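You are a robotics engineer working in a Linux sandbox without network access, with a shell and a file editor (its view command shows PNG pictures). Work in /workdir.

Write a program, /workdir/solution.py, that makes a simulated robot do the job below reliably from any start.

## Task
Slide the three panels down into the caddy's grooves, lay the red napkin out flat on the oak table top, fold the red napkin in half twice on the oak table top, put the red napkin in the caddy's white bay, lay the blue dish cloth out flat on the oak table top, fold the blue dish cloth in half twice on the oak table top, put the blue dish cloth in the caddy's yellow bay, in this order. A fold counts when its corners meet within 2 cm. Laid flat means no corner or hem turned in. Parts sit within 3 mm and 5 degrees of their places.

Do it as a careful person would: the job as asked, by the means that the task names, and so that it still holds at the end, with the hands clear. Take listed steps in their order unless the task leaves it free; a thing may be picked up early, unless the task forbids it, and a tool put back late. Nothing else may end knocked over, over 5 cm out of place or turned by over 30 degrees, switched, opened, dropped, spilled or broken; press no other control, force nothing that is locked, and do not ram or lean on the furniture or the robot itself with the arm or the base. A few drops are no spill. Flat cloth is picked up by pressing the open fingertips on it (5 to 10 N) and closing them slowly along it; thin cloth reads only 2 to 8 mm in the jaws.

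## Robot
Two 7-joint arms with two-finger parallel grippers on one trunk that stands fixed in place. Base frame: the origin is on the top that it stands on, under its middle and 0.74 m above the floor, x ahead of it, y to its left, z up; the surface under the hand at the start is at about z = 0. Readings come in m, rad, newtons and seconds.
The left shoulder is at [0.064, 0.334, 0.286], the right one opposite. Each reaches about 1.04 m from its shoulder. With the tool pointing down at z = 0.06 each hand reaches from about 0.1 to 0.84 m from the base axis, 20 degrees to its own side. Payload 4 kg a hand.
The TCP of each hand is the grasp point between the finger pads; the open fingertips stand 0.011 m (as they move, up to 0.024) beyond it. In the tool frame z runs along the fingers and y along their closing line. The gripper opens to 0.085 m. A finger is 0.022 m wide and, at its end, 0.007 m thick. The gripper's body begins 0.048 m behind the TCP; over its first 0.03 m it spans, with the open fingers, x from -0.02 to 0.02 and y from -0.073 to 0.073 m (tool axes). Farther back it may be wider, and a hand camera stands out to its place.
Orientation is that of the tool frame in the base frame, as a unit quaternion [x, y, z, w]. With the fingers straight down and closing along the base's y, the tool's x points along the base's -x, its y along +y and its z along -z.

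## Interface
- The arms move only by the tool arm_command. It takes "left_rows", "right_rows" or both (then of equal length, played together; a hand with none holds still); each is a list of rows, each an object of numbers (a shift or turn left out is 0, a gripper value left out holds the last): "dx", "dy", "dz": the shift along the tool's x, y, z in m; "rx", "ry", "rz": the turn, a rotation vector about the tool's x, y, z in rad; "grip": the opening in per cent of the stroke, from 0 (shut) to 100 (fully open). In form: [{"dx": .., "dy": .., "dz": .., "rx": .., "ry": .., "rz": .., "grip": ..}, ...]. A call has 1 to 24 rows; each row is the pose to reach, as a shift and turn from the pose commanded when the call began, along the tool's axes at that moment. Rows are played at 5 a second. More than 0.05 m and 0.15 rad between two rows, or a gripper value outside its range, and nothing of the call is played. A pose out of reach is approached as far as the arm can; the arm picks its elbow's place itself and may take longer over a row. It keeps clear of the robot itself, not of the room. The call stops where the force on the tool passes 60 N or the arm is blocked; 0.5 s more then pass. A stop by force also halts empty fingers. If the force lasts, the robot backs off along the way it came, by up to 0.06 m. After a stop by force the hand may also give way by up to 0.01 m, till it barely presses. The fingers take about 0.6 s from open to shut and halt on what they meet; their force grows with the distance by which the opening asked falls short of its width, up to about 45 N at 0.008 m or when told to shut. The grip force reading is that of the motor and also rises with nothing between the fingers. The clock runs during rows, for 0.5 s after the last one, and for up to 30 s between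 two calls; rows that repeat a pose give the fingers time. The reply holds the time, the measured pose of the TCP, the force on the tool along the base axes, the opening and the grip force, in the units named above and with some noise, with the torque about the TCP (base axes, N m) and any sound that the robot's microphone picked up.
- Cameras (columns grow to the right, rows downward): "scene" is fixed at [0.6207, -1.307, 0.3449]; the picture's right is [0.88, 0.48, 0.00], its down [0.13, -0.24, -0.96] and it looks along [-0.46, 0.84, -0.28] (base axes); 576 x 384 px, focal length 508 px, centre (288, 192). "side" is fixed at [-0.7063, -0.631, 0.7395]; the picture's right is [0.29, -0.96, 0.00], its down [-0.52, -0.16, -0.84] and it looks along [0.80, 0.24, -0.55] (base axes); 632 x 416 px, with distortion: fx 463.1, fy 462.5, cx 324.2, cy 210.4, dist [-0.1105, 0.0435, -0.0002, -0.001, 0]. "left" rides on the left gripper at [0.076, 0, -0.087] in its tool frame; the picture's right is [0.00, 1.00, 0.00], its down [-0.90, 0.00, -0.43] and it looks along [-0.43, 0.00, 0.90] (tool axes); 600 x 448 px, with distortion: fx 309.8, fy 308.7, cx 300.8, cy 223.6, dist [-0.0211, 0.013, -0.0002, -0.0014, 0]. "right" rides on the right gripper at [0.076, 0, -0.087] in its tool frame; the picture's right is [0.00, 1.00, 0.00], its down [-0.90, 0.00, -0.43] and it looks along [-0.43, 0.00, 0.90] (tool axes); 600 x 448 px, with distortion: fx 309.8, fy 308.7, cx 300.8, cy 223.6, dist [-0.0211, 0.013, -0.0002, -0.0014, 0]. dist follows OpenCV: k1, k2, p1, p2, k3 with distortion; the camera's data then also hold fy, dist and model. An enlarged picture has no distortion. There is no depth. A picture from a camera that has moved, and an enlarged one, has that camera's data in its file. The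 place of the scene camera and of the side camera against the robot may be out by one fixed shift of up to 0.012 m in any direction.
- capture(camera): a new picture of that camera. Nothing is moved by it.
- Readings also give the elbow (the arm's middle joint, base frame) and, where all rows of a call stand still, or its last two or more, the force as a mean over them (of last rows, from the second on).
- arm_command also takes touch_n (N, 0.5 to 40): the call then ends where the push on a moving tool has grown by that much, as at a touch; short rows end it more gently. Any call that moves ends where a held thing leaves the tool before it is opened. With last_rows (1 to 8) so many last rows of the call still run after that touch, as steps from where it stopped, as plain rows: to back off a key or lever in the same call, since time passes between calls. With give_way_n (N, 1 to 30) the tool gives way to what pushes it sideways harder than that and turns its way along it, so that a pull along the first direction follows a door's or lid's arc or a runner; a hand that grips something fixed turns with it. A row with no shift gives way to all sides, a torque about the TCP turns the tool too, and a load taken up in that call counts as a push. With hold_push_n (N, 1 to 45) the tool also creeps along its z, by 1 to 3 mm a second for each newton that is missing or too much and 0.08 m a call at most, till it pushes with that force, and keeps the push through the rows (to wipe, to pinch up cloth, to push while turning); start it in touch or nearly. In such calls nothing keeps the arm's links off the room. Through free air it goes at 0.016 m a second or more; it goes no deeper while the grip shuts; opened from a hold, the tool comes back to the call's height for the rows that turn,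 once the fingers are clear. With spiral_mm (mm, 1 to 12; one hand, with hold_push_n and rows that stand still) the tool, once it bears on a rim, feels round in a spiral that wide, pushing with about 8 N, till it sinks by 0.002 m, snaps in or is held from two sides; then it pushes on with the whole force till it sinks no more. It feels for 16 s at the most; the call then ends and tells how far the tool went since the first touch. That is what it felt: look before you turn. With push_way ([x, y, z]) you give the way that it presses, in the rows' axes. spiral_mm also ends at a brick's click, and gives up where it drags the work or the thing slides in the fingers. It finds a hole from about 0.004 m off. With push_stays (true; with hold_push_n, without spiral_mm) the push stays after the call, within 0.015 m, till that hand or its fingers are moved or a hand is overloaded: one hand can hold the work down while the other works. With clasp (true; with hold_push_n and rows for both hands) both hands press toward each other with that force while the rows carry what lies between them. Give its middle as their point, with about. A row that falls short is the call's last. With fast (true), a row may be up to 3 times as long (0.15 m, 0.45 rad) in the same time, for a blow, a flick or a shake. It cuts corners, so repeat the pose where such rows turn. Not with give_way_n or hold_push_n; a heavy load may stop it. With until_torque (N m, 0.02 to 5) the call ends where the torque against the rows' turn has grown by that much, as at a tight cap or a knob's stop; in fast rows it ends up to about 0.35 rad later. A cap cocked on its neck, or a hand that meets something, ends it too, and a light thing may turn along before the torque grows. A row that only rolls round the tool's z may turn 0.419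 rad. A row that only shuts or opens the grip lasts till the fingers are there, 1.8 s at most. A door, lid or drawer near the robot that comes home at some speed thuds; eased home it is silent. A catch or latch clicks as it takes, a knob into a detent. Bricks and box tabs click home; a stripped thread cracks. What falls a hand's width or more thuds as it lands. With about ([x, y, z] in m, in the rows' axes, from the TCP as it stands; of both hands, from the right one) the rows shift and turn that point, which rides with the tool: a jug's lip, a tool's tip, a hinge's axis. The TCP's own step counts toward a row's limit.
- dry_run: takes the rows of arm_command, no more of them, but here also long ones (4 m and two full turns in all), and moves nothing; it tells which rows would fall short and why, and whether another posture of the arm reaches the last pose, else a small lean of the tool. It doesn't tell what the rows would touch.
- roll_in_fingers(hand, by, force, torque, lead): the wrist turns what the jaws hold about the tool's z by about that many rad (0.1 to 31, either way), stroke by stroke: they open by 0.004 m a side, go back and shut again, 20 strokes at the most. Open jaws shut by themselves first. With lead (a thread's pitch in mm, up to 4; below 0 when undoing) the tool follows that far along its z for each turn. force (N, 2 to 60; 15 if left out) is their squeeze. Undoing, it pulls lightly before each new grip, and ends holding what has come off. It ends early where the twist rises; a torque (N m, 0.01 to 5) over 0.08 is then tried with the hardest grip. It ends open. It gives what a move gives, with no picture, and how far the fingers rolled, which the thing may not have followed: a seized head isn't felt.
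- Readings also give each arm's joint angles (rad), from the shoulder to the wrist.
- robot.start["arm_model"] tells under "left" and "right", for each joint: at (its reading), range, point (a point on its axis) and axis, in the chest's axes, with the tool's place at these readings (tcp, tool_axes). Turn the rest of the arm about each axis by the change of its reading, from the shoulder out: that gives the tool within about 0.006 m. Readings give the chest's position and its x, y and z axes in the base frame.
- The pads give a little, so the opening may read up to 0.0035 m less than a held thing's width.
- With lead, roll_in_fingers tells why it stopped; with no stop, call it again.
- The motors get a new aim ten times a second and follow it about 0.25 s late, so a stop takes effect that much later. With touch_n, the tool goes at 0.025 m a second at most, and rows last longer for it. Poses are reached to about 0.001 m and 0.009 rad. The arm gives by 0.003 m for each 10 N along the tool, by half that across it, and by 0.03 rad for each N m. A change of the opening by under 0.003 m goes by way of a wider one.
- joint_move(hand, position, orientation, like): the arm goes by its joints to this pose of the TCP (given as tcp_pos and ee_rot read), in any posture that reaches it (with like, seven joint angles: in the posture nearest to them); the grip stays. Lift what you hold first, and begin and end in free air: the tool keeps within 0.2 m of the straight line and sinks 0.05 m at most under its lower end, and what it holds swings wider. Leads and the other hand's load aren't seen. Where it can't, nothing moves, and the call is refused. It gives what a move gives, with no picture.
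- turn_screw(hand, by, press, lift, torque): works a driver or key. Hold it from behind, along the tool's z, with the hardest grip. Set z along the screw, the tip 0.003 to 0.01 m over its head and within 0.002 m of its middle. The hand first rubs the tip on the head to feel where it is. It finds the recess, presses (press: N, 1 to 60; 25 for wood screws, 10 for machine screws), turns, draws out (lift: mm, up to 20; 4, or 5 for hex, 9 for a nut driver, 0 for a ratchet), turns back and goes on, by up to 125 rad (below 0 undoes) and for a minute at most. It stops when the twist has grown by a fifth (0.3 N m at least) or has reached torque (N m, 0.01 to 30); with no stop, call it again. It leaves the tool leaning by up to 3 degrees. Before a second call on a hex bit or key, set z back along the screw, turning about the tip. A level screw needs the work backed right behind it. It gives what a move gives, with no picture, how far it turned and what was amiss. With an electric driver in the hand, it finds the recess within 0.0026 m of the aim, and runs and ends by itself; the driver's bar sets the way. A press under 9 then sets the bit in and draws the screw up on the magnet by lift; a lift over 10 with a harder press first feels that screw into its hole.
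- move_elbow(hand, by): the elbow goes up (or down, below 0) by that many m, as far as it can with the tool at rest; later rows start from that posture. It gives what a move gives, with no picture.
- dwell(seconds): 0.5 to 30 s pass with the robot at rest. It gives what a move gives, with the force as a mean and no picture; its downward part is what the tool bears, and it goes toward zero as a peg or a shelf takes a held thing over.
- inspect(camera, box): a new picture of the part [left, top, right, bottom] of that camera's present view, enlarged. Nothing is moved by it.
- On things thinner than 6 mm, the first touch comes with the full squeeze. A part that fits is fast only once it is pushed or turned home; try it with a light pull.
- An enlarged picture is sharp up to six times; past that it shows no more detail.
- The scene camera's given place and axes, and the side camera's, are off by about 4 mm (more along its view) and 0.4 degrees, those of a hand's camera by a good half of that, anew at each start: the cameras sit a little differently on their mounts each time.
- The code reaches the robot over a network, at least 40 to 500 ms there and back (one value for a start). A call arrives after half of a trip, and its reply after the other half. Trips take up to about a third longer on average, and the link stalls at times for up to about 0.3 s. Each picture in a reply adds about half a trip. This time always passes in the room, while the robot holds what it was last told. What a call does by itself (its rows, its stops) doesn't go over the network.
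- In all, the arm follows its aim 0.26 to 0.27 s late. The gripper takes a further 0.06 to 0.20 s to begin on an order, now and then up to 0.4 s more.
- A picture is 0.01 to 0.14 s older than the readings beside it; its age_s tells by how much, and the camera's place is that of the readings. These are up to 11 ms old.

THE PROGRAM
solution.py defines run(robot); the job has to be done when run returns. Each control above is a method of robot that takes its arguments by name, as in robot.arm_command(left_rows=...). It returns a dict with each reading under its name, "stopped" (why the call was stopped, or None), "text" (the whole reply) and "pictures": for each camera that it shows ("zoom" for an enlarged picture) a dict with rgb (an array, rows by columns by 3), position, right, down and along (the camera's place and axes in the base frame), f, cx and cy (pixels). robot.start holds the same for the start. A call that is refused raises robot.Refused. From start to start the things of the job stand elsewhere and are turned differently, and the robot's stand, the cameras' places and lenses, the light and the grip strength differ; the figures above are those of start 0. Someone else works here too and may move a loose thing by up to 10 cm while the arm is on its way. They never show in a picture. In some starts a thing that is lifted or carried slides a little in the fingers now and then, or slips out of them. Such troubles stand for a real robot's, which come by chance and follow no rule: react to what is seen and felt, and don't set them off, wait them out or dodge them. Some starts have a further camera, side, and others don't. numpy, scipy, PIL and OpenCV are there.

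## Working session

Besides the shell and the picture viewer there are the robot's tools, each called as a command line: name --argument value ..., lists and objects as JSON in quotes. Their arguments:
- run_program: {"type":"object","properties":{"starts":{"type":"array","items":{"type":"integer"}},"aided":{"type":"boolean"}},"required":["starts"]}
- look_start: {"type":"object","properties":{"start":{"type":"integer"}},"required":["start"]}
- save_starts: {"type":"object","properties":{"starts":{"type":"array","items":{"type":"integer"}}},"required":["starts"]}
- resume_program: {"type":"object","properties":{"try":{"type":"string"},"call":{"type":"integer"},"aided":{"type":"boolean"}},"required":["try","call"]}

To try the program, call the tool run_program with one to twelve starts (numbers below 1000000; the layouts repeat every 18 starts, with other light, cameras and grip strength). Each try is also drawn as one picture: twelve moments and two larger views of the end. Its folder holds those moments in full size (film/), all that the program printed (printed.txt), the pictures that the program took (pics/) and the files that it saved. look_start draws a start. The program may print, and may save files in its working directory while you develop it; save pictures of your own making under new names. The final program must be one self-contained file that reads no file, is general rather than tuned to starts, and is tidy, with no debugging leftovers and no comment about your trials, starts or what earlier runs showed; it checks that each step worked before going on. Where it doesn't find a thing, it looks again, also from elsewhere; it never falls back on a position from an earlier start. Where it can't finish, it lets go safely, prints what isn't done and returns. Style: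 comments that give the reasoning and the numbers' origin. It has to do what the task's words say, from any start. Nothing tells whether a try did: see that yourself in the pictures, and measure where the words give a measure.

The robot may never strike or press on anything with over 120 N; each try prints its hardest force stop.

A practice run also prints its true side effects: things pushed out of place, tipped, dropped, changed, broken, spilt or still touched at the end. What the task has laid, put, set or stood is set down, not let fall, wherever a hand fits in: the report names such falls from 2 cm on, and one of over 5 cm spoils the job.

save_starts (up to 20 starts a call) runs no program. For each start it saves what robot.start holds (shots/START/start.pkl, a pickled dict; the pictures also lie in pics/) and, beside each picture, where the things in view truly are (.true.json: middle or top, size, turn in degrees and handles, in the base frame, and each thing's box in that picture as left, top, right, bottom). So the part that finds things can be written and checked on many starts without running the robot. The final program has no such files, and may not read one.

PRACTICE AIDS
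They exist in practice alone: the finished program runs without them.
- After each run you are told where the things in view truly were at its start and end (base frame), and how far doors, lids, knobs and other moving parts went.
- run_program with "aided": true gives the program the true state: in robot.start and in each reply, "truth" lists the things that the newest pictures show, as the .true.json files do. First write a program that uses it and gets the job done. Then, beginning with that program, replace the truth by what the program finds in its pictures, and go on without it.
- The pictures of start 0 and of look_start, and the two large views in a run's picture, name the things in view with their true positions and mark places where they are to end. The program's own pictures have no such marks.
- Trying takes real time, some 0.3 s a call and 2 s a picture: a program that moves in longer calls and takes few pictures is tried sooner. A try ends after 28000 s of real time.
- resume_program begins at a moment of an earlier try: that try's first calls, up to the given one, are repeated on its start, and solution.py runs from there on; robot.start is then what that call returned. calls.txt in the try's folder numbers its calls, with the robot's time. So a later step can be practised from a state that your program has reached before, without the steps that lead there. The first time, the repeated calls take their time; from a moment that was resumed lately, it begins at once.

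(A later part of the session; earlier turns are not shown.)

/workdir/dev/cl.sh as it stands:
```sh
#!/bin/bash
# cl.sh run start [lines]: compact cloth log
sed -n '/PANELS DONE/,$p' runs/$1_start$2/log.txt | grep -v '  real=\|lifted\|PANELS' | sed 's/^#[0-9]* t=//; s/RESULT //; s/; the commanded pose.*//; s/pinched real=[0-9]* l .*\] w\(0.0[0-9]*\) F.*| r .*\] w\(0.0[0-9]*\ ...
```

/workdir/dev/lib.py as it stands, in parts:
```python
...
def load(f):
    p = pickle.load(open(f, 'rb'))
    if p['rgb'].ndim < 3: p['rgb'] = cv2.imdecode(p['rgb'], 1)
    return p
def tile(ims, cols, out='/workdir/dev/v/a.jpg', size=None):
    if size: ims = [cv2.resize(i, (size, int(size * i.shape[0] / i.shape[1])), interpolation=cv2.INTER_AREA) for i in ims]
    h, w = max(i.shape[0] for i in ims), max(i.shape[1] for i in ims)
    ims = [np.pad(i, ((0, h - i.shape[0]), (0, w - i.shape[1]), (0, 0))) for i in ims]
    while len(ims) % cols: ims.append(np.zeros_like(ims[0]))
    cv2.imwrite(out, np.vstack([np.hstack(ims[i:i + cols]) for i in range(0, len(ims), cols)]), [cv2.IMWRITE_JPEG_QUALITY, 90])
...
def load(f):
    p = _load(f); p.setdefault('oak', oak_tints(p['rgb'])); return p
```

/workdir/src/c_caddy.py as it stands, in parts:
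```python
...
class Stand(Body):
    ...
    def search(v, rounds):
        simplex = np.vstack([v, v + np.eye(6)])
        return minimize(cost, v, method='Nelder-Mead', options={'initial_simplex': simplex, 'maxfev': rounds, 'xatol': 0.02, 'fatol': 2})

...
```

```bash
cd /workdir; cat dev/lib.py; ls runs/021_start64 | head -80 | tr '\n' ' '; for s in 60 61 62 65 71; do echo == $s; bash dev/cl.sh 021 $s 90 | cut -c1-120; done
```

```text
import glob, pickle, os, sys
src = '\n\n'.join(open(f).read() for f in sorted(glob.glob('/workdir/src/*.py')))
exec(compile(src, 'src', 'exec'))
_cwd = os.getcwd(); os.chdir('/tmp'); exec(open('/workdir/dev/hooks.py').read()); os.chdir(_cwd)
def load(f):
    p = pickle.load(open(f, 'rb'))
    if p['rgb'].ndim < 3: p['rgb'] = cv2.imdecode(p['rgb'], 1)
    return p
def tile(ims, cols, out='/workdir/dev/v/a.jpg', size=None):
    if size: ims = [cv2.resize(i, (size, int(size * i.shape[0] / i.shape[1])), interpolation=cv2.INTER_AREA) for i in ims]
    h, w = max(i.shape[0] for i in ims), max(i.shape[1] for i in ims)
    ims = [np.pad(i, ((0, h - i.shape[0]), (0, w - i.shape[1]), (0, 0))) for i in ims]
    while len(ims) % cols: ims.append(np.zeros_like(ims[0]))
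    cv2.imwrite(out, np.vstack([np.hstack(ims[i:i + cols]) for i in range(0, len(ims), cols)]), [cv2.IMWRITE_JPEG_QUALITY, 90])
_load = load
def load(f):
    p = _load(f); p.setdefault('oak', oak_tints(p['rgb'])); return p
calls.txt film film.png log.txt p001_look.pkl p002_look.pkl p003_look.pkl p004_look.pkl p005_look.pkl p006_look.pkl p007_look.pkl p008_look.pkl p009_look.pkl p010_look.pkl p011_look.pkl p012_look.pkl p014_look.pkl p015_look.pkl p016_look.pkl p017_look.pkl p018_look.pkl p020_look.pkl p021_look.pkl p022_look.pkl p023_look.pkl p024_look.pkl p026_look.pkl p027_look.pkl p028_look.pkl p029_look.pkl p030_look.pkl p031_look.pkl p032_look.pkl p033_look.pkl p034_look.pkl p035_look.pkl p037_look.pkl p038_look.pkl p039_look.pkl p040_red.pkl p041_red.pkl p042_reddrag.pkl p043_redspread.pkl p044_redspread.pkl p045_redflip.pkl p046_redhems.pkl p047_redplough.pkl p048_reddraw.pkl p049_redplough.pkl p050_reddraw.pkl p051_redflip.pkl p052_redplough.pkl p053_reddraw.pkl p054_redplough.pkl p055_reddraw.pkl p056_redflip.pkl p057_redplough.pkl p058_reddraw.pkl p059_redplough.pkl p060_reddraw.pkl p061_redflip.pkl p062_redflip.pkl p063_redspread.pkl p064_reddrag.pkl p065_redspread.pkl p066_redspread.pkl p067_redflip.pkl p068_redspread.pkl p069_reddrag.pkl p070_blue.pkl p071_blue.pkl p072_blue.pkl p073_blue.pkl pics printed.txt solution.py x001_look.jpg x002_look.jpg x003_look.jpg x004_look.jpg == 60
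160 VARIANT 0.0 1
172 009_red f-1 A214 
198 010_reddrag f-1 A422  (.022)
247 011_redspread f-1 A728 s 269 264 271 276 m 20 4 2 3 b 24 8 12 9 g2 (.124,.070)
284 012_redflip f-1 A737 s 274 274 269 276 m 17 12 15 5 b 24 13 15 10 g2 (.022,.023)
322 013_redplough f-1 A739 s 272 273 273 272 m 5 11 17 6 b 21 11 15 10 g3
337 014_reddraw f-1 A742 s 273 273 273 272 m 6 11 16 4 b 21 10 16 8 g3
355 015_redplough f-1 A747 s 272 275 275 271 m 5 11 6 5 b 19 12 14 8 g3
372 016_reddraw f0 A748 s 272 274 276 272 m 5 10 4 5 b 19 12 11 9 g3
409 018_redfold1 f1 A381 s 278 139 277 136 m 8 6 -0 1 b 16 11 6 8 g2 (.018,.020)
431 touched 0.0047 [0.8 0.1 1.2] (.070,.601)
460 021_redfold2 f2 A190 s 138 133 139 140 m 2 3 -0 5 b 8 9 8 10 g2 (.026,.036)
506 hover 0.7867647058823529 (.029,.600) (.029,.037)
510 in bay real=1168 l [0.399, 0.24, 0.3] w0.0848 F[-0.3, -0.1, -0.3] j-0.8 | r [0.103, -0.595, 0.044] w0.0036 F[-0.3, -
517 BAY extent 89 sides 132 137 middle [-0.009, -0.02]
517 VARIANT 0.25 1
541 030_blue f-1 A275 
569 031_bluedrag f-1 A274  (.020)
603 UNTWIST left [-1.862, -0.52, -1.517, 1.724, -0.518, 1.464, -0.374] (.083,.091)
610 UNTWISTED [0.229, 0.122, -0.028, 1.752, 0.0, 1.264, -1.044]
611 032_bluespread f-1 A613 
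646 033_bluespread f-1 A766 s 276 274 275 281 m 2 -0 7 15 b 9 6 9 28 g1 (.022,.018)
690 034_blueflip f-1 A696 s 263 278 245 275 m 12 2 11 5 b 10 7 15 8 g2 (.070,.024)
739 035_bluehems f-1 A697 s 259 277 246 277 m 11 1 9 7 b 13 7 15 9 g2
759 036_blueplough f-1 A696 s 260 279 244 276 m 11 2 10 7 b 13 8 13 8 g2
804 037_blueflip f-1 A727 s 267 290 284 260 m 3 11 19 40 b 9 10 8 45 g16 (.082,.062)
838 038_blueplough f-1 A774 s 276 278 281 281 m 5 11 7 14 b 9 10 8 20 g10
865 039_bluedraw f-1 A773 s 275 276 282 281 m 5 10 7 15 b 8 30 9 17 g12
894 040_blueplough f-1 A780 s 277 277 282 281 m 6 11 7 7 b 9 11 9 11 g14
936 041_blueflip f-1 A720 s 261 274 263 274 m 3 7 3 10 b 9 21 7 27 g2 (.072,.021)
962 042_blueplough f-1 A729 s 273 272 258 275 m 4 5 1 5 b 11 11 7 14 g2
1003 043_blueflip f-1 A749 s 271 267 277 281 m 8 -0 16 8 b 13 9 26 10 g2 (.029,.021)
1022 044_blueplough f-1 A762 s 274 274 276 279 m 7 2 8 7 b 13 9 22 9 g2
1038 045_bluedraw f0 A763 s 274 274 275 280 m 7 2 3 6 b 13 10 12 7 g2
1073 047_bluefold1 f1 A400 s 280 140 283 142 m 6 5 1 2 b 12 13 9 7 g1 (.025,.022)
1090 touched 0.0078 [0.1 0.  2.5] (.040,.599)
1113 050_bluefold2 f2 A197 s 145 137 136 142 m 5 2 1 5 b 9 11 9 11 g2 (.038,.037)
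1150 hover 0.41452991452991456 (.043,.603) (.036,.049)
1155 in bay real=2824 l [0.4, 0.239, 0.301] w0.0850 F[0.6, 0.0, 0.7] j-0.2 | r [0.295, -0.574, 0.046] w0.0049 F[0.2, -0.
1163 BAY extent 91 sides 134 139 middle [-0.019, -0.018]
1167 END real=2846
== 61
151 VARIANT 0.25 0
162 009_red f-1 A264 
195 010_reddrag f-1 A358  (.019)
232 011_redspread f-1 A466 s 253 148 259 214 m 8 13 -26 14 b 16 15 13 10 g5 (.059,.023)
258 TROUBLE a pinch missed (.000,.075)
264 ['stopped in row 3 (left hand): the held thing left the tool
264 PARK stopped in row 3 (left hand): the held thing left the tool
274 012_redspread f-1 A481 
313 013_redspread f-1 A698 s 262 276 270 267 m 6 25 12 14 b 12 5 17 9 g4 (.016,.047)
353 014_redflip f-1 A722 s 268 276 274 269 m 2 13 37 9 b 7 21 75 11 g2 (.019,.016)
380 015_redplough f-1 A744 s 271 276 275 272 m 3 4 13 9 b 7 9 14 11 g2
397 016_reddraw f-1 A741 s 271 275 274 273 m 4 4 13 9 b 8 8 20 11 g2
415 017_redplough f0 A745 s 271 275 274 272 m 4 5 6 9 b 8 11 9 14 g2
459 019_redfold1 f1 A380 s 274 138 280 135 m 5 4 -0 0 b 7 9 8 8 g2 (.018,.019)
504 022_redfold2 f2 A187 s 133 136 139 135 m 1 1 0 1 b 6 8 7 9 g2 (.026,.604) (.026,.029)
547 hover 0.7555555555555555 (.027,.605) (.027,.044)
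553 in bay real=1323 l [0.399, 0.241, 0.299] w0.0851 F[0.8, 0.1, 0.1] j-0.4 | r [0.103, -0.608, 0.047] w0.0031 F[0.1, -0
559 BAY extent 98 sides 139 144 middle [-0.012, -0.03]
559 VARIANT 0.0 1
581 031_blue f-1 A253 
610 032_bluedrag f-1 A371  (.021)
646 033_bluespread f-1 A655 s 229 259 250 283 m 2 -2 17 11 b 8 36 31 10 g5 (.048,.021)
687 034_bluespread f-1 A759 s 276 273 275 281 m 14 0 4 9 b 30 6 6 10 g2 (.022,.018)
721 035_blueflip f-1 A759 s 275 276 277 277 m 6 10 6 22 b 10 17 7 56 g2 (.025,.017)
749 036_blueplough f0 A769 s 275 277 279 279 m 6 6 7 1 b 9 11 9 7 g2
784 038_bluefold1 f1 A399 s 278 141 283 142 m 4 6 1 2 b 10 13 7 10 g1 (.025,.023)
806 touched 0.0054 [-0.1  0.   2.5] (.053,.600)
831 041_bluefold2 f2 A196 s 145 136 141 139 m 7 4 2 5 b 12 10 10 11 g2 (.032,.036)
867 hover 0.40772532188841204 (.066,.604) (.068,.106)
872 in bay real=2148 l [0.401, 0.239, 0.3] w0.0855 F[1.0, 0.8, 0.3] j-0.4 | r [0.298, -0.606, 0.047] w0.0039 F[-0.2, 3.3
880 BAY extent 92 sides 153 134 middle [-0.017, -0.015]
884 END real=2171
== 62
218 VARIANT 0.0 1
229 011_red f-1 A211 
259 012_reddrag f-1 A341 s 112 244 160 277 m 0 -7 21 15 b 5 15 28 9 g15 (.058)
300 013_redspread f-1 A385  (.014,.020)
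338 014_redspread f-1 A688 s 259 246 274 273 m 12 -2 8 8 b 31 15 9 11 g11 (.015,.056)
374 015_redflip f-1 A722 s 266 273 273 271 m 9 18 14 11 b 10 18 24 11 g2 (.016,.023)
417 016_redplough f-1 A733 s 267 273 274 270 m 9 9 2 6 b 13 22 9 12 g2
431 017_reddraw f0 A732 s 267 271 274 271 m 10 5 2 6 b 12 16 7 11 g3
474 019_redfold1 f1 A382 s 277 138 275 138 m 8 6 -0 1 b 14 12 8 9 g3 (.021,.021)
490 touched 0.0045 [0.8 1.  1.5] (.025,.603)
513 022_redfold2 f2 A187 s 141 134 140 131 m 4 3 3 3 b 20 10 9 9 g2 (.025,.027)
553 hover 0.7862595419847328 (.047,.606) (.040,.023)
558 in bay real=1249 l [0.4, 0.24, 0.301] w0.0849 F[0.3, -0.5, -0.4] j-0.9 | r [0.098, -0.62, 0.046] w0.0030 F[-0.3, 0.1
564 BAY extent 98 sides 143 138 middle [-0.007, -0.02]
564 VARIANT 0.25 1
585 031_blue f-1 A252 
615 032_bluedrag f-1 A293  (.017)
650 033_bluespread f-1 A514  (.080,.024)
677 034_bluespread f-1 A708 s 276 278 249 268 m 13 13 24 -3 b 23 16 22 9 g3 (.024,.016)
710 035_blueflip f-1 A751 s 278 276 272 278 m 8 16 11 18 b 10 7 9 37 g2 (.018,.029)
752 036_blueplough f0 A763 s 281 275 271 279 m 8 4 8 7 b 10 10 8 14 g2
797 038_bluefold1 f1 A399 s 279 140 282 143 m 7 5 1 1 b 13 10 9 9 g1 (.022,.025)
813 touched 0.0079 [ 0.3 -0.1  0.6] (.030,.605)
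841 041_bluefold2 f2 A199 s 141 138 143 141 m 6 1 1 3 b 12 10 9 8 g2 (.030,.037)
872 hover 0.36681222707423583 (.028,.605) (.028,.035)
877 in bay real=2122 l [0.401, 0.241, 0.3] w0.0854 F[0.9, -0.3, 0.1] j-0.3 | r [0.291, -0.612, 0.045] w0.0035 F[-0.1, 1.
884 BAY extent 99 sides 150 131 middle [-0.011, -0.025]
888 END real=2143
== 65
298 VARIANT 0.25 0
309 017_red f-1 A247 
338 018_reddrag f-1 A495  (.020)
380 019_redspread f-1 A614  (.020,.031)
416 020_redspread f-1 A727 s 270 275 272 268 m -0 20 10 16 b 7 12 16 14 g2 (.018,.020)
453 021_redflip f-1 A733 s 271 268 273 277 m 15 7 16 10 b 16 14 19 11 g2 (.014,.018)
479 022_redplough f0 A743 s 272 268 273 279 m 8 7 6 10 b 11 13 17 13 g2
517 024_redfold1 f1 A382 s 273 137 280 139 m 9 5 3 1 b 11 13 9 11 g2 (.019,.020)
560 027_redfold2 f2 A185 s 137 132 136 141 m 4 1 10 7 b 11 8 22 10 g2 (.019,.600) (.019,.034)
604 hover 0.8740740740740741 (.025,.606) (.021,.074)
609 in bay real=1279 l [0.399, 0.24, 0.299] w0.0851 F[-0.8, 0.1, -0.1] j-0.6 | r [0.095, -0.619, 0.044] w0.0031 F[0.4, -
616 BAY extent 91 sides 132 139 middle [-0.014, -0.031]
616 VARIANT 0.0 1
640 036_blue f-1 A255 
668 037_bluedrag f-1 A326  (.022)
714 038_bluespread f-1 A504  (.033,.074)
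755 039_bluespread f-1 A758 s 282 276 271 275 m 5 13 6 -0 b 10 14 10 9 g1 (.052,.023)
792 040_blueflip f-1 A763 s 274 273 278 280 m 13 -2 10 6 b 17 8 22 7 g1 (.021,.016)
821 041_blueplough f0 A765 s 272 275 278 280 m 6 -2 2 6 b 9 8 9 7 g1
856 043_bluefold1 f1 A399 s 278 141 280 142 m 6 -0 -0 1 b 12 8 9 7 g2 (.023,.022)
873 touched 0.0053 [0.3 0.2 1.3] (.035,.607)
906 046_bluefold2 f2 A191 s 141 138 132 141 m 4 4 -1 6 b 8 7 7 11 g2 (.035,.051)
946 hover 0.40772532188841204 (.066,.598) (.035,.040)
951 in bay real=2236 l [0.4, 0.24, 0.3] w0.0847 F[0.2, 0.1, -0.3] j-0.3 | r [0.289, -0.614, 0.045] w0.0037 F[0.4, 0.1, 0
959 BAY extent 101 sides 138 137 middle [-0.006, -0.034]
963 END real=2257
== 71
155 VARIANT 0.25 1
169 009_red f-1 A242 
197 UNTWIST left [1.26, 0.859, 2.009, 1.773, -0.764, 1.751, -0.026] (.026)
203 UNTWISTED [0.278, 0.126, 0.023, 1.747, -0.002, 1.272, -1.038]
204 010_reddrag f-1 A229 s 100 272 79 282 m 7 21 15 12 b 8 9 35 34 g15
242 011_redspread f-1 A304  (.050,.020)
272 012_redspread f-1 A557 s 240 268 180 268 m 3 9 -1 21 b 8 12 10 20 g8 (.029,.023)
313 013_redspread f-1 A660 s 274 268 238 278 m 10 31 2 37 b 14 10 10 11 g7 (.022,.016)
340 014_redspread f-1 A664 s 272 273 235 272 m 7 41 6 10 b 12 17 6 17 g3 (.022,.017)
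380 015_redflip f-1 A728 s 272 274 272 273 m 12 7 31 4 b 9 9 19 8 g3 (.021,.015)
406 016_redplough f0 A741 s 273 274 270 273 m 6 8 7 4 b 7 9 12 9 g2
454 018_redfold1 f1 A381 s 273 138 277 138 m 4 10 1 1 b 8 21 7 8 g3 (.017,.020)
470 touched 0.0071 [ 0.6 -0.8  2.4] (.024,.604)
499 021_redfold2 f2 A195 s 156 136 133 134 m 7 4 2 4 b 11 7 7 11 g2 (.024,.026)
535 hover 0.40086206896551724 (.065,.602) (.025,.024)
539 in bay real=1314 l [0.399, 0.239, 0.3] w0.0847 F[0.3, -0.6, 0.1] j-0.8 | r [0.31, -0.584, 0.045] w0.0024 F[-0.3, -0.
547 BAY extent 94 sides 135 145 middle [-0.002, -0.02]
547 VARIANT 0.0 0
563 030_blue f-1 A275 
588 031_bluedrag f-1 A336  (.022)
622 032_bluespread f-1 A588  (.036,.016)
657 033_bluespread f-1 A683 s 287 279 229 265 m 27 2 10 19 b 17 11 8 40 g9 (.081,.022)
695 034_blueflip f-1 A754 s 276 278 273 279 m 4 12 1 27 b 10 11 5 47 g3 (.060,.011)
724 035_blueplough f0 A766 s 275 274 278 282 m 4 7 1 9 b 10 9 6 8 g3
762 037_bluefold1 f1 A394 s 277 141 281 140 m 5 4 0 7 b 14 9 6 14 g2 (.025,.022)
808 040_bluefold2 f2 A196 s 136 133 144 148 m 7 -1 1 10 b 10 10 8 16 g3 (.047,.605) (.042,.041)
849 hover 0.7352941176470589 (.063,.603) (.058,.087)
853 in bay real=2230 l [0.4, 0.24, 0.3] w0.0853 F[-0.5, 0.4, 0.2] j-1.0 | r [0.12, -0.631, 0.044] w0.0048 F[0.6, 0.4, 1.
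861 BAY extent 96 sides 134 141 middle [-0.017, -0.028]
866 END real=2255
```

```bash
cd /workdir; ls runs/021_start70/pics | sed -n 1,200p | tr '\n' ' '; echo; sed -n 1,400p runs/021_start70/calls.txt | sed -n '95,200p' | cut -c1-140
```

```text
000_left.json 000_left.png 000_right.json 000_right.png 000_scene.json 000_scene.png 000_side.json 000_side.png 005_zoom.json 005_zoom.png 009_zoom.json 009_zoom.png 014_zoom.json 014_zoom.png 018_zoom.json 018_zoom.png 022_right.json 022_right.png 030_right.json 030_right.png 042_scene.json 042_scene.png 047_zoom.json 047_zoom.png 051_right.json 051_right.png 059_right.json 059_right.png 071_scene.json 071_scene.png 075_zoom.json 075_zoom.png 079_right.json 079_right.png 087_right.json 087_right.png 098_scene.json 098_scene.png 102_zoom.json 102_zoom.png 106_zoom.json 106_zoom.png 109_zoom.json 109_zoom.png 123_zoom.json 123_zoom.png 139_zoom.json 139_zoom.png 152_zoom.json 152_zoom.png 168_zoom.json 168_zoom.png 171_zoom.json 171_zoom.png 175_zoom.json 175_zoom.png 187_zoom.json 187_zoom.png 191_zoom.json 191_zoom.png 194_zoom.json 194_zoom.png 206_zoom.json 206_zoom.png 210_zoom.json 210_zoom.png 213_zoom.json 213_zoom.png 215_zoom.json 215_zoom.png 217_zoom.json 217_zoom.png 228_zoom.json 228_zoom.png 232_zoom.json 232_zoom.png 235_zoom.json 235_zoom.png 237_zoom.json 237_zoom.png 239_zoom.json 239_zoom.png 250_zoom.json 250_zoom.png 253_zoom.json 253_zoom.png 257_zoom.json 257_zoom.png 259_zoom.json 259_zoom.png 261_zoom.json 261_zoom.png 272_zoom.json 272_zoom.png 275_zoom.json 275_zoom.png 278_zoom.json 278_zoom.png 280_zoom.json 280_zoom.png 282_zoom.json 282_zoom.png 292_zoom.json 292_zoom.png 295_zoom.json 295_zoom.png 298_zoom.json 298_zoom.png 301_zoom.json 301_zoom.png 313_zoom.json 313_zoom.png 323_zoom.json 323_zoom.png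 336_zoom.json 336_zoom.png 351_zoom.json 351_zoom.png 354_zoom.json 354_zoom.png 368_zoom.json 368_zoom.png 
95 190.7 s arm_command
96 192.4 s arm_command
97 192.6 s inspect
98 197.4 s arm_command
99 201.4 s arm_command
100 202.5 s arm_command
101 204.1 s arm_command
102 207.9 s arm_command
103 211.6 s arm_command
104 213.0 s arm_command
105 217.4 s arm_command
106 220.4 s arm_command
107 224.0 s arm_command
108 227.6 s arm_command
109 228.5 s arm_command
110 228.7 s inspect
111 234.0 s arm_command
112 235.3 s arm_command
113 236.9 s arm_command
114 245.1 s arm_command
115 248.7 s arm_command
116 250.3 s arm_command
117 254.6 s arm_command
118 262.9 s arm_command
119 267.7 s arm_command
120 268.6 s arm_command
121 268.8 s inspect
122 273.6 s arm_command
123 277.3 s arm_command
124 278.4 s arm_command
125 279.9 s arm_command
126 283.5 s arm_command
127 288.0 s arm_command
128 292.4 s arm_command
129 293.6 s arm_command
130 298.0 s arm_command
131 310.9 s arm_command
132 315.8 s arm_command
133 316.7 s arm_command
134 316.9 s inspect
135 320.9 s arm_command
136 321.9 s arm_command
137 322.0 s inspect
138 326.7 s arm_command
139 327.6 s arm_command
140 327.8 s inspect
141 333.4 s arm_command
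142 335.0 s arm_command
143 336.4 s arm_command
144 349.4 s arm_command
145 350.7 s arm_command
146 352.8 s arm_command
147 356.9 s arm_command
148 360.1 s arm_command
149 364.2 s arm_command
150 365.1 s arm_command
151 365.3 s inspect
152 368.8 s arm_command
153 369.7 s arm_command
154 369.9 s inspect
155 374.6 s arm_command
156 375.5 s arm_command
157 375.7 s inspect
158 381.2 s arm_command
159 382.3 s arm_command
160 383.9 s arm_command
161 402.1 s arm_command
162 403.4 s arm_command
163 405.9 s arm_command
164 409.8 s arm_command
165 417.5 s arm_command
166 421.5 s arm_command
167 422.5 s arm_command
168 422.6 s inspect
169 426.1 s arm_command
170 427.1 s arm_command
171 427.2 s inspect
172 432.4 s arm_command
173 434.1 s arm_command
174 434.2 s inspect
175 440.2 s arm_command
176 440.4 s inspect
177 444.1 s arm_command
178 444.2 s inspect
179 449.2 s arm_command
180 453.6 s arm_command
181 454.7 s arm_command
182 456.3 s arm_command
183 458.0 s arm_command
184 461.6 s arm_command
185 465.2 s arm_command
186 468.7 s arm_command
187 470.4 s arm_command
188 470.6 s inspect
189 474.7 s arm_command
190 475.7 s arm_command
191 475.9 s inspect
192 481.0 s arm_command
193 481.9 s arm_command
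194 482.1 s inspect
195 487.7 s arm_command
196 487.9 s inspect
197 491.5 s arm_command
198 491.7 s inspect
199 496.7 s arm_command
200 501.2 s arm_command
```

```bash
cd /workdir; python3 - <<'E'
exec(open('dev/lib.py').read())
fs=[f'runs/021_start70/pics/{n}_zoom.png' for n in (139,152,168,171,175,187,191,194,206,210,213,215,217,228,232,235)]
ims=[]
for f in fs:
    im=cv2.imread(f); cv2.putText(im,f[-12:-9],(5,40),0,1.2,(0,255,255),2); ims.append(im)
tile(ims,4,size=380)
E
```

```text
(no output)
```

View /workdir/dev/v/a.jpg

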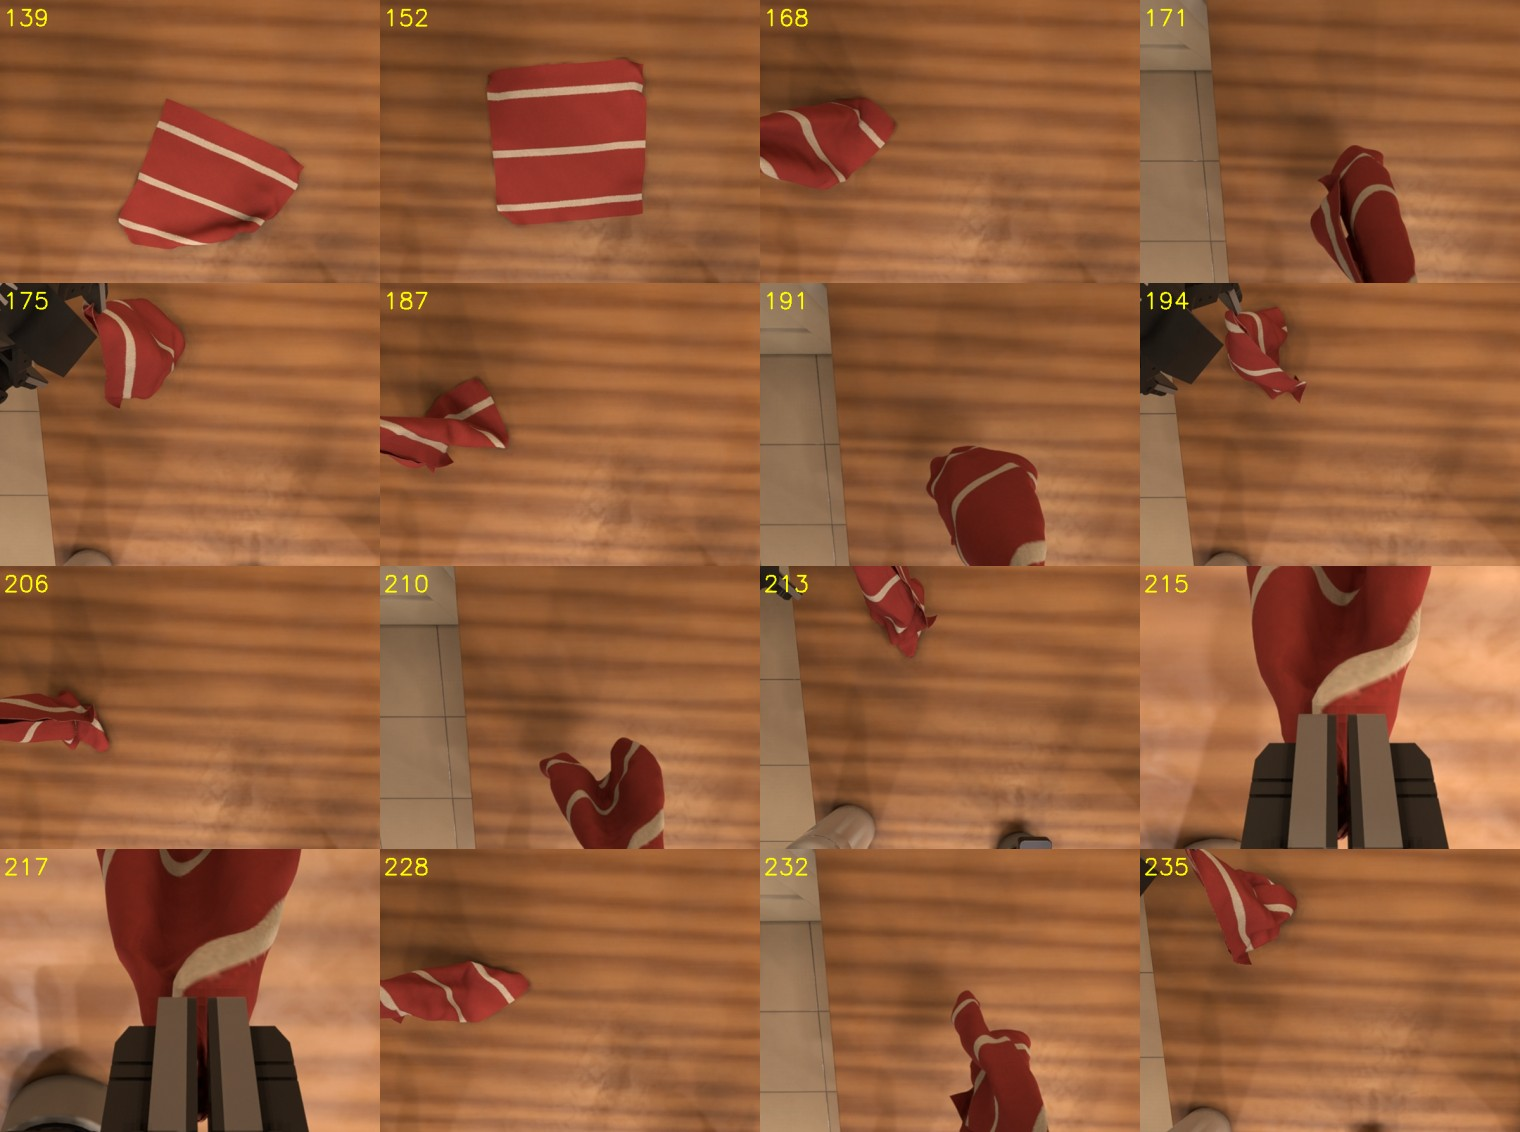

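```bash
cd /workdir; python3 - <<'E'
exec(open('dev/lib.py').read())
ims=[]
for f,box in (('runs/021_start70/pics/175_zoom.png',(0,0,330,260)),('runs/021_start70/pics/194_zoom.png',(0,0,330,260))):
    im=cv2.imread(f); print(im.shape); im=im[box[1]:box[3],box[0]:box[2]]; im=(255*(im/255.)**0.6).astype(np.uint8); ims.append(cv2.resize(im,(600,470),interpolation=cv2.INTER_CUBIC))
for f in sorted(glob.glob('runs/021_start70/pics/2[3-9]*_zoom.png'))[2:6]:
    im=cv2.imread(f); im=(255*(im/255.)**0.6).astype(np.uint8); cv2.putText(im,f[-12:-9],(5,40),0,1.2,(0,255,255),2); ims.append(cv2.resize(im,(600,470)))
tile(ims,3,size=500)
E
ls runs/021_start70/film; sed -n 20,32p runs/021_start70/log.txt | cut -c1-220
```

```text
(447, 600, 3)
(447, 600, 3)
00_0s.png
01_41s.png
02_64s.png
03_94s.png
04_130s.png
05_179s.png
06_228s.png
07_328s.png
08_475s.png
09_624s.png
10_694s.png
11_799s.png
#90 t=176 pinched real=275 l [0.357, 0.232, 0.025] w0.0018 F[-0.7, 0.6, 5.3] j0.2 | r [0.421, -0.462, 0.302] w0.0848 F[0.3, -0.6, 0.2] j0.4
#97 t=192 RESULT 010_reddrag folds -1 A458 
#102 t=208 pinched real=347 l [0.409, 0.117, 0.025] w0.0022 F[0.4, -1.3, 6.2] j-0.1 | r [0.334, -0.098, 0.025] w0.0024 F[1.5, 1.5, 6.8] j0.1
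#110 t=228 RESULT 011_redspread folds -1 A588 
#114 t=245 pinched real=441 l [0.487, 0.026, 0.025] w0.0015 F[-2.6, -4.7, 7.2] j-0.0 | r [0.387, -0.183, 0.026] w0.0048 F[1.1, 4.8, 6.7] j0.0
#121 t=269 RESULT 012_redspread folds -1 A717 s 264 274 272 269 m 1 14 10 21 b 8 9 14 43 g2
#126 t=284 pinched real=513 l [0.323, -0.119, 0.025] w0.0015 F[3.2, 2.8, 5.7] j-0.1 | r [0.542, -0.103, 0.025] w0.0021 F[-4.3, 0.7, 6.6] j0.0
#140 t=328 RESULT 015_red folds -1 A182 
#144 t=349 pinched real=752 l [0.389, 0.256, 0.031] w0.0041 F[-3.0, -2.3, 13.3] j0.3 | r [0.421, -0.459, 0.3] w0.0855 F[0.4, 0.5, -0.4] j0.1
#157 t=376 RESULT 018_red folds -1 A118 
#161 t=402 pinched real=1047 l [0.526, 0.288, 0.027] w0.0077 F[1.8, 0.1, 6.7] j0.0 | r [0.424, -0.459, 0.3] w0.0855 F[-0.2, -0.2, 0.0] j0.1
#184 t=462 TROUBLE the cloth hung on a finger
#184 t=462  real=1302 l [0.4, 0.238, 0.296] w0.0848 F[0.0, -8.4, -10.3] j0.4 | r [0.413, 0.005, 0.029] w0.0001 F[-0.3, 5.9, 16.2] j-0.1
```

View /workdir/dev/v/a.jpg

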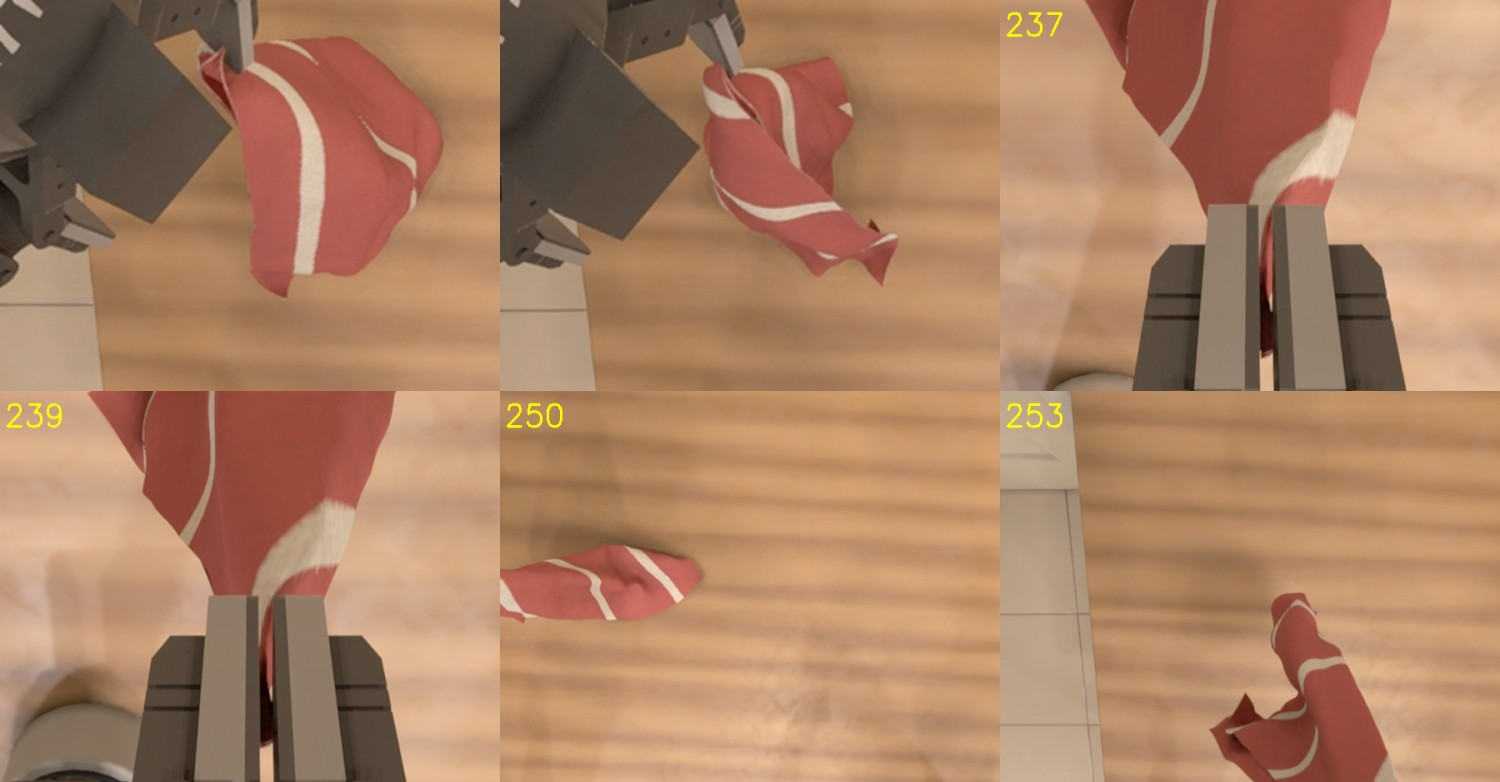

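```bash
cd /workdir; python3 - <<'E'
exec(open('dev/lib.py').read())
ims=[]
for s,ks in ((67,range(31,40)),(68,range(54,61)),(64,range(61,63)),(69,range(45,49))):
    for k in ks:
        for f in glob.glob(f'runs/021_start{s}/p{k:03d}_*.pkl'):
            im=load(f)['rgb'][:,:,::-1].copy(); cv2.putText(im,f'{s}:'+os.path.basename(f)[1:-4],(5,40),0,1.2,(0,255,255),2); ims.append(im)
tile(ims,6,size=300)
E
```

```text
(no output)
```

View /workdir/dev/v/a.jpg

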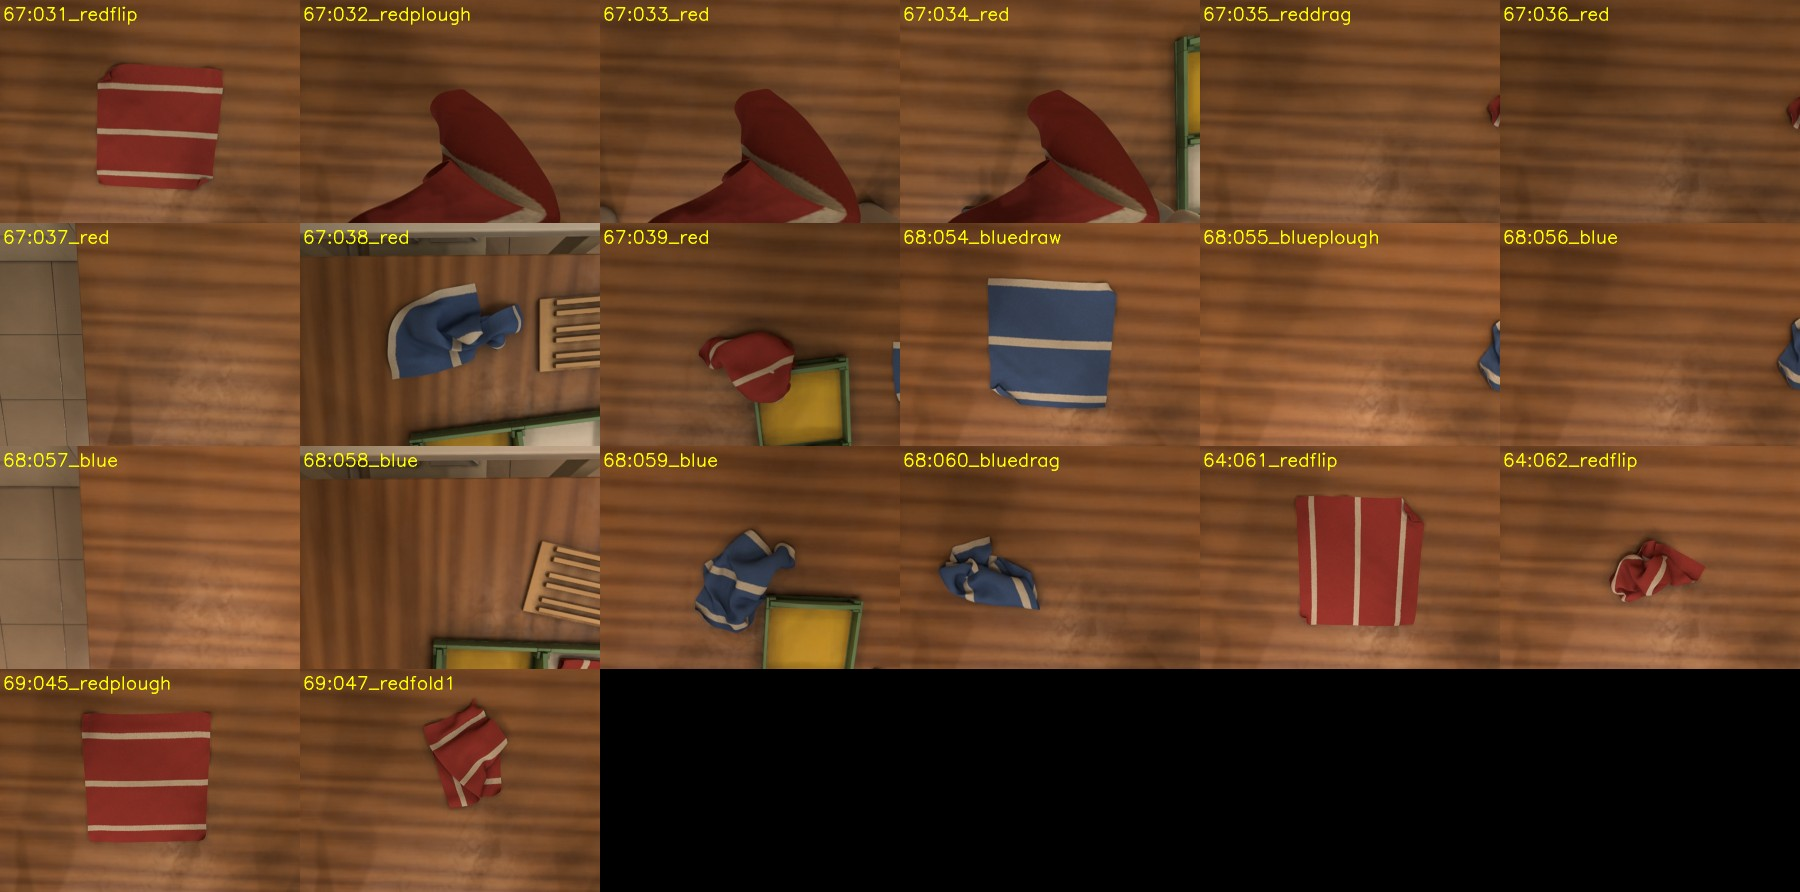

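```bash
cd /workdir; cat > dev/t25.py <<'E'
import re,glob,numpy as np
rows=[]
for f in sorted(glob.glob('runs/019_*/log.txt')+glob.glob('runs/02[01]_*/log.txt')):
    prev=None;P=[];trouble=''
    for l in open(f):
        m=re.search(r'pinched.*l \[.*?\] w([\d.]+) F.*r \[.*?\] w([\d.]+)',l)
        if m: P.append((float(m[1])*1e3,float(m[2])*1e3))
        if 'TROUBLE' in l: trouble=l.split('TROUBLE')[1][:22].strip()
        m=re.search(r'RESULT \d+_(red|blue)(\w*) .*?A(\d+)(.*)',l)
        if m:
            s=re.search(r's (\d+) (\d+) (\d+) (\d+) m (\S+) (\S+) (\S+) (\S+)',m[4])
            cur=dict(A=int(m[3]),s=min(map(int,s.groups()[:4])) if s else 0,m=sorted(map(int,s.groups()[4:])) if s else None)
            if m[2] in('flip','spread') and prev and P: rows.append((f[5:-8],m[1],m[2],prev,P[0],cur,trouble))
            prev=cur;P=[];trouble=''
for kind in ('flip','spread'):
  for thick in (0,1,2):
    R=[r for r in rows if r[2]==kind and r[3]['A']>(690 if kind=='flip' else 580) and sum(w>4 for w in r[4])==thick and min(r[4])>0.5]
    if R: print(kind,thick,len(R),'lost',sum(bool(r[6]) or r[5]['A']<450 for r in R),'sides ok',sum(r[5]['s']>=262 for r in R), 'A',sorted(r[5]['A'] for r in R))
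W=np.array([w for r in rows for w in r[4]]); print(np.histogram(W,np.arange(0,14))[0])
for c in ('red','blue'):
  for lo,hi in ((0,450),(450,690),(690,730),(730,900)):
    W=np.array([w for r in rows if r[1]==c and lo<=r[3]['A']<hi for w in r[4]]); print(c,lo,len(W),'thick %.2f'%(W>4).mean())
E
python3 dev/t25.py
```

```text
flip 0 13 lost 0 sides ok 12 A [559, 719, 722, 731, 733, 737, 741, 741, 749, 751, 752, 759, 763]
flip 1 9 lost 2 sides ok 3 A [168, 388, 566, 673, 696, 720, 721, 732, 738]
flip 2 7 lost 3 sides ok 2 A [278, 385, 632, 700, 723, 727, 735]
spread 0 38 lost 2 sides ok 13 A [624, 630, 633, 640, 644, 646, 646, 653, 653, 657, 663, 664, 665, 666, 667, 676, 677, 680, 686, 690, 692, 693, 693, 700, 701, 703, 710, 712, 716, 717, 723, 724, 727, 728, 751, 751, 759, 766]
spread 1 9 lost 0 sides ok 3 A [628, 636, 638, 658, 683, 701, 717, 721, 731]
spread 2 3 lost 0 sides ok 0 A [615, 655, 705]
[  8  89 204  38  17  13  24  28  18   7   4   0   3]
red 0 154 thick 0.25
red 450 174 thick 0.18
red 690 36 thick 0.28
red 730 18 thick 0.39
blue 0 34 thick 0.38
blue 450 20 thick 0.30
blue 690 8 thick 0.25
blue 730 10 thick 0.40
```

```bash
cd /workdir; for r in 006 007 008 009 010 011 012 013; do d=$(ls -d runs/${r}_* | head -1); echo $d: $(ls $d | grep '^x' | sed 's/^x[0-9]*_//' | sort | uniq -c | tr -s ' \n' ' '); done; for s in $(seq 60 71); do echo -n "$s "; grep -o 'grip[ _]force[^,]*' runs/021_start$s/log.txt | head -2 | tr '\n' ' '; sed -n 3,4p runs/021_start$s/log.txt | cut -c1-150; done
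```

```text
runs/006_start0: 1 end.jpg 1 first.jpg 1 it0.jpg 1 it1.jpg 1 it2.jpg 1 it3.jpg
runs/007_start0: 1 c0.jpg 1 fend.jpg 1 first.jpg 1 it0.jpg 1 it1.jpg 1 it2.jpg 1 it3.jpg 1 it4.jpg
runs/008_start0: 1 first.jpg 1 g_hop.jpg 1 it0.jpg 1 it1.jpg 1 it2.jpg 1 zhop.jpg 1 zzhop.jpg
runs/009_start0: 1 fT1.jpg 1 first.jpg 1 fold1.jpg 1 fold2.jpg 1 g_Dsaw.jpg 1 g_Spoa.jpg 1 g_Ssaw.jpg 5 it.jpg 3 yD.jpg 2 yS.jpg 1 zT1.jpg 2 zhang.jpg 3 zsl.jpg 3 zsr.jpg 3 ztl.jpg 3 ztr.jpg
runs/010_start0: 1 first.jpg 2 g_D.jpg 2 g_P.jpg 2 g_Q.jpg 2 it.jpg 4 strip.jpg 1 z_a50p8_2.1.jpg 1 z_d85p22_3.2.jpg 1 zhang.jpg
runs/011_start0: 1 first.jpg 2 flip.jpg 4 it.jpg 2 sw0.jpg 1 sw1.jpg 4 zc.jpg
runs/012_start0: 1 first.jpg 2 flip.jpg 1 fold1.jpg 1 fold2scoop.jpg 1 ironF.jpg 1 ironP.jpg 2 ironZ.jpg 3 it.jpg 1 moved.jpg 1 pan0.jpg 1 pan1.jpg 1 pan2.jpg 1 pan3.jpg 1 pan4.jpg 1 zanchor.jpg 1 zc0preP.jpg 1 zc1preF.jpg 1 zc1preZ.jpg 1 zc2preP.jpg 1 zc2preZ.jpg 1 zc3preP.jpg 2 zhang.jpg
runs/013_start12: 1 first.jpg 2 flip.jpg 1 fold1.jpg 1 fold2scoop.jpg 1 ironF.jpg 1 ironP.jpg 2 ironZ.jpg 3 it.jpg 1 pan0.jpg 1 pan1.jpg 1 pan2.jpg 1 pan3.jpg 1 pan4.jpg 1 zc0preF.jpg 1 zc0preP.jpg 1 zc1preP.jpg 1 zc1preZ.jpg 1 zc3preF.jpg 1 zc3preP.jpg 1 zc3preZ.jpg 1 zhang.jpg
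60 #14 t=33 survey [0.2, -0.8] 3 []
#25 t=54 slide 0 z -3.1 T -0.10
61 #14 t=32 survey [0.2, -0.8] 3 []
#25 t=54 slide 0 z -10.2 T 0.03
62 grip force 36.0 real=250 l [0.4 #14 t=32 survey [0.2, -0.8] 3 []
#25 t=54 slide 0 z -3.2 T -0.21
63 #14 t=32 survey [0.2, -0.8] 3 []
#25 t=52 slide 0 z -10.4 T -0.01
64 grip force 17.6 real=283 l [0.382 grip force 0.1 real=339 l [0.4 #14 t=33 survey [0.2, -0.8] 3 []
#25 t=54 slide 0 z -9.1 T 0.09
65 grip force 37.3 real=237 l [0.4 grip force 28.1 real=244 l [0.386 #14 t=34 survey [0.2, -0.8] 3 []
#25 t=55 slide 0 z -1.8 T -0.23
66 #26 t=50   drawn 2.4
#28 t=52 slide 1 z -13.9 T 0.12
67 grip force 25.7 real=76 l [0.401 #14 t=35 survey [0.2, -0.8] 3 []
#21 t=52 ['heard: thud']
68 #14 t=38 survey [0.2, -0.8] 3 []
#25 t=64 slide 0 z -9.4 T 0.06
69 #14 t=32 survey [0.2, -0.8] 3 []
#25 t=52 slide 0 z -11.2 T 0.08
70 #27 t=55   drawn 5.5
#29 t=57 slide 1 z -12.2 T -0.01
71 #14 t=33 survey [0.2, -0.8] 3 []
#25 t=53 slide 0 z -1.9 T -0.20
```

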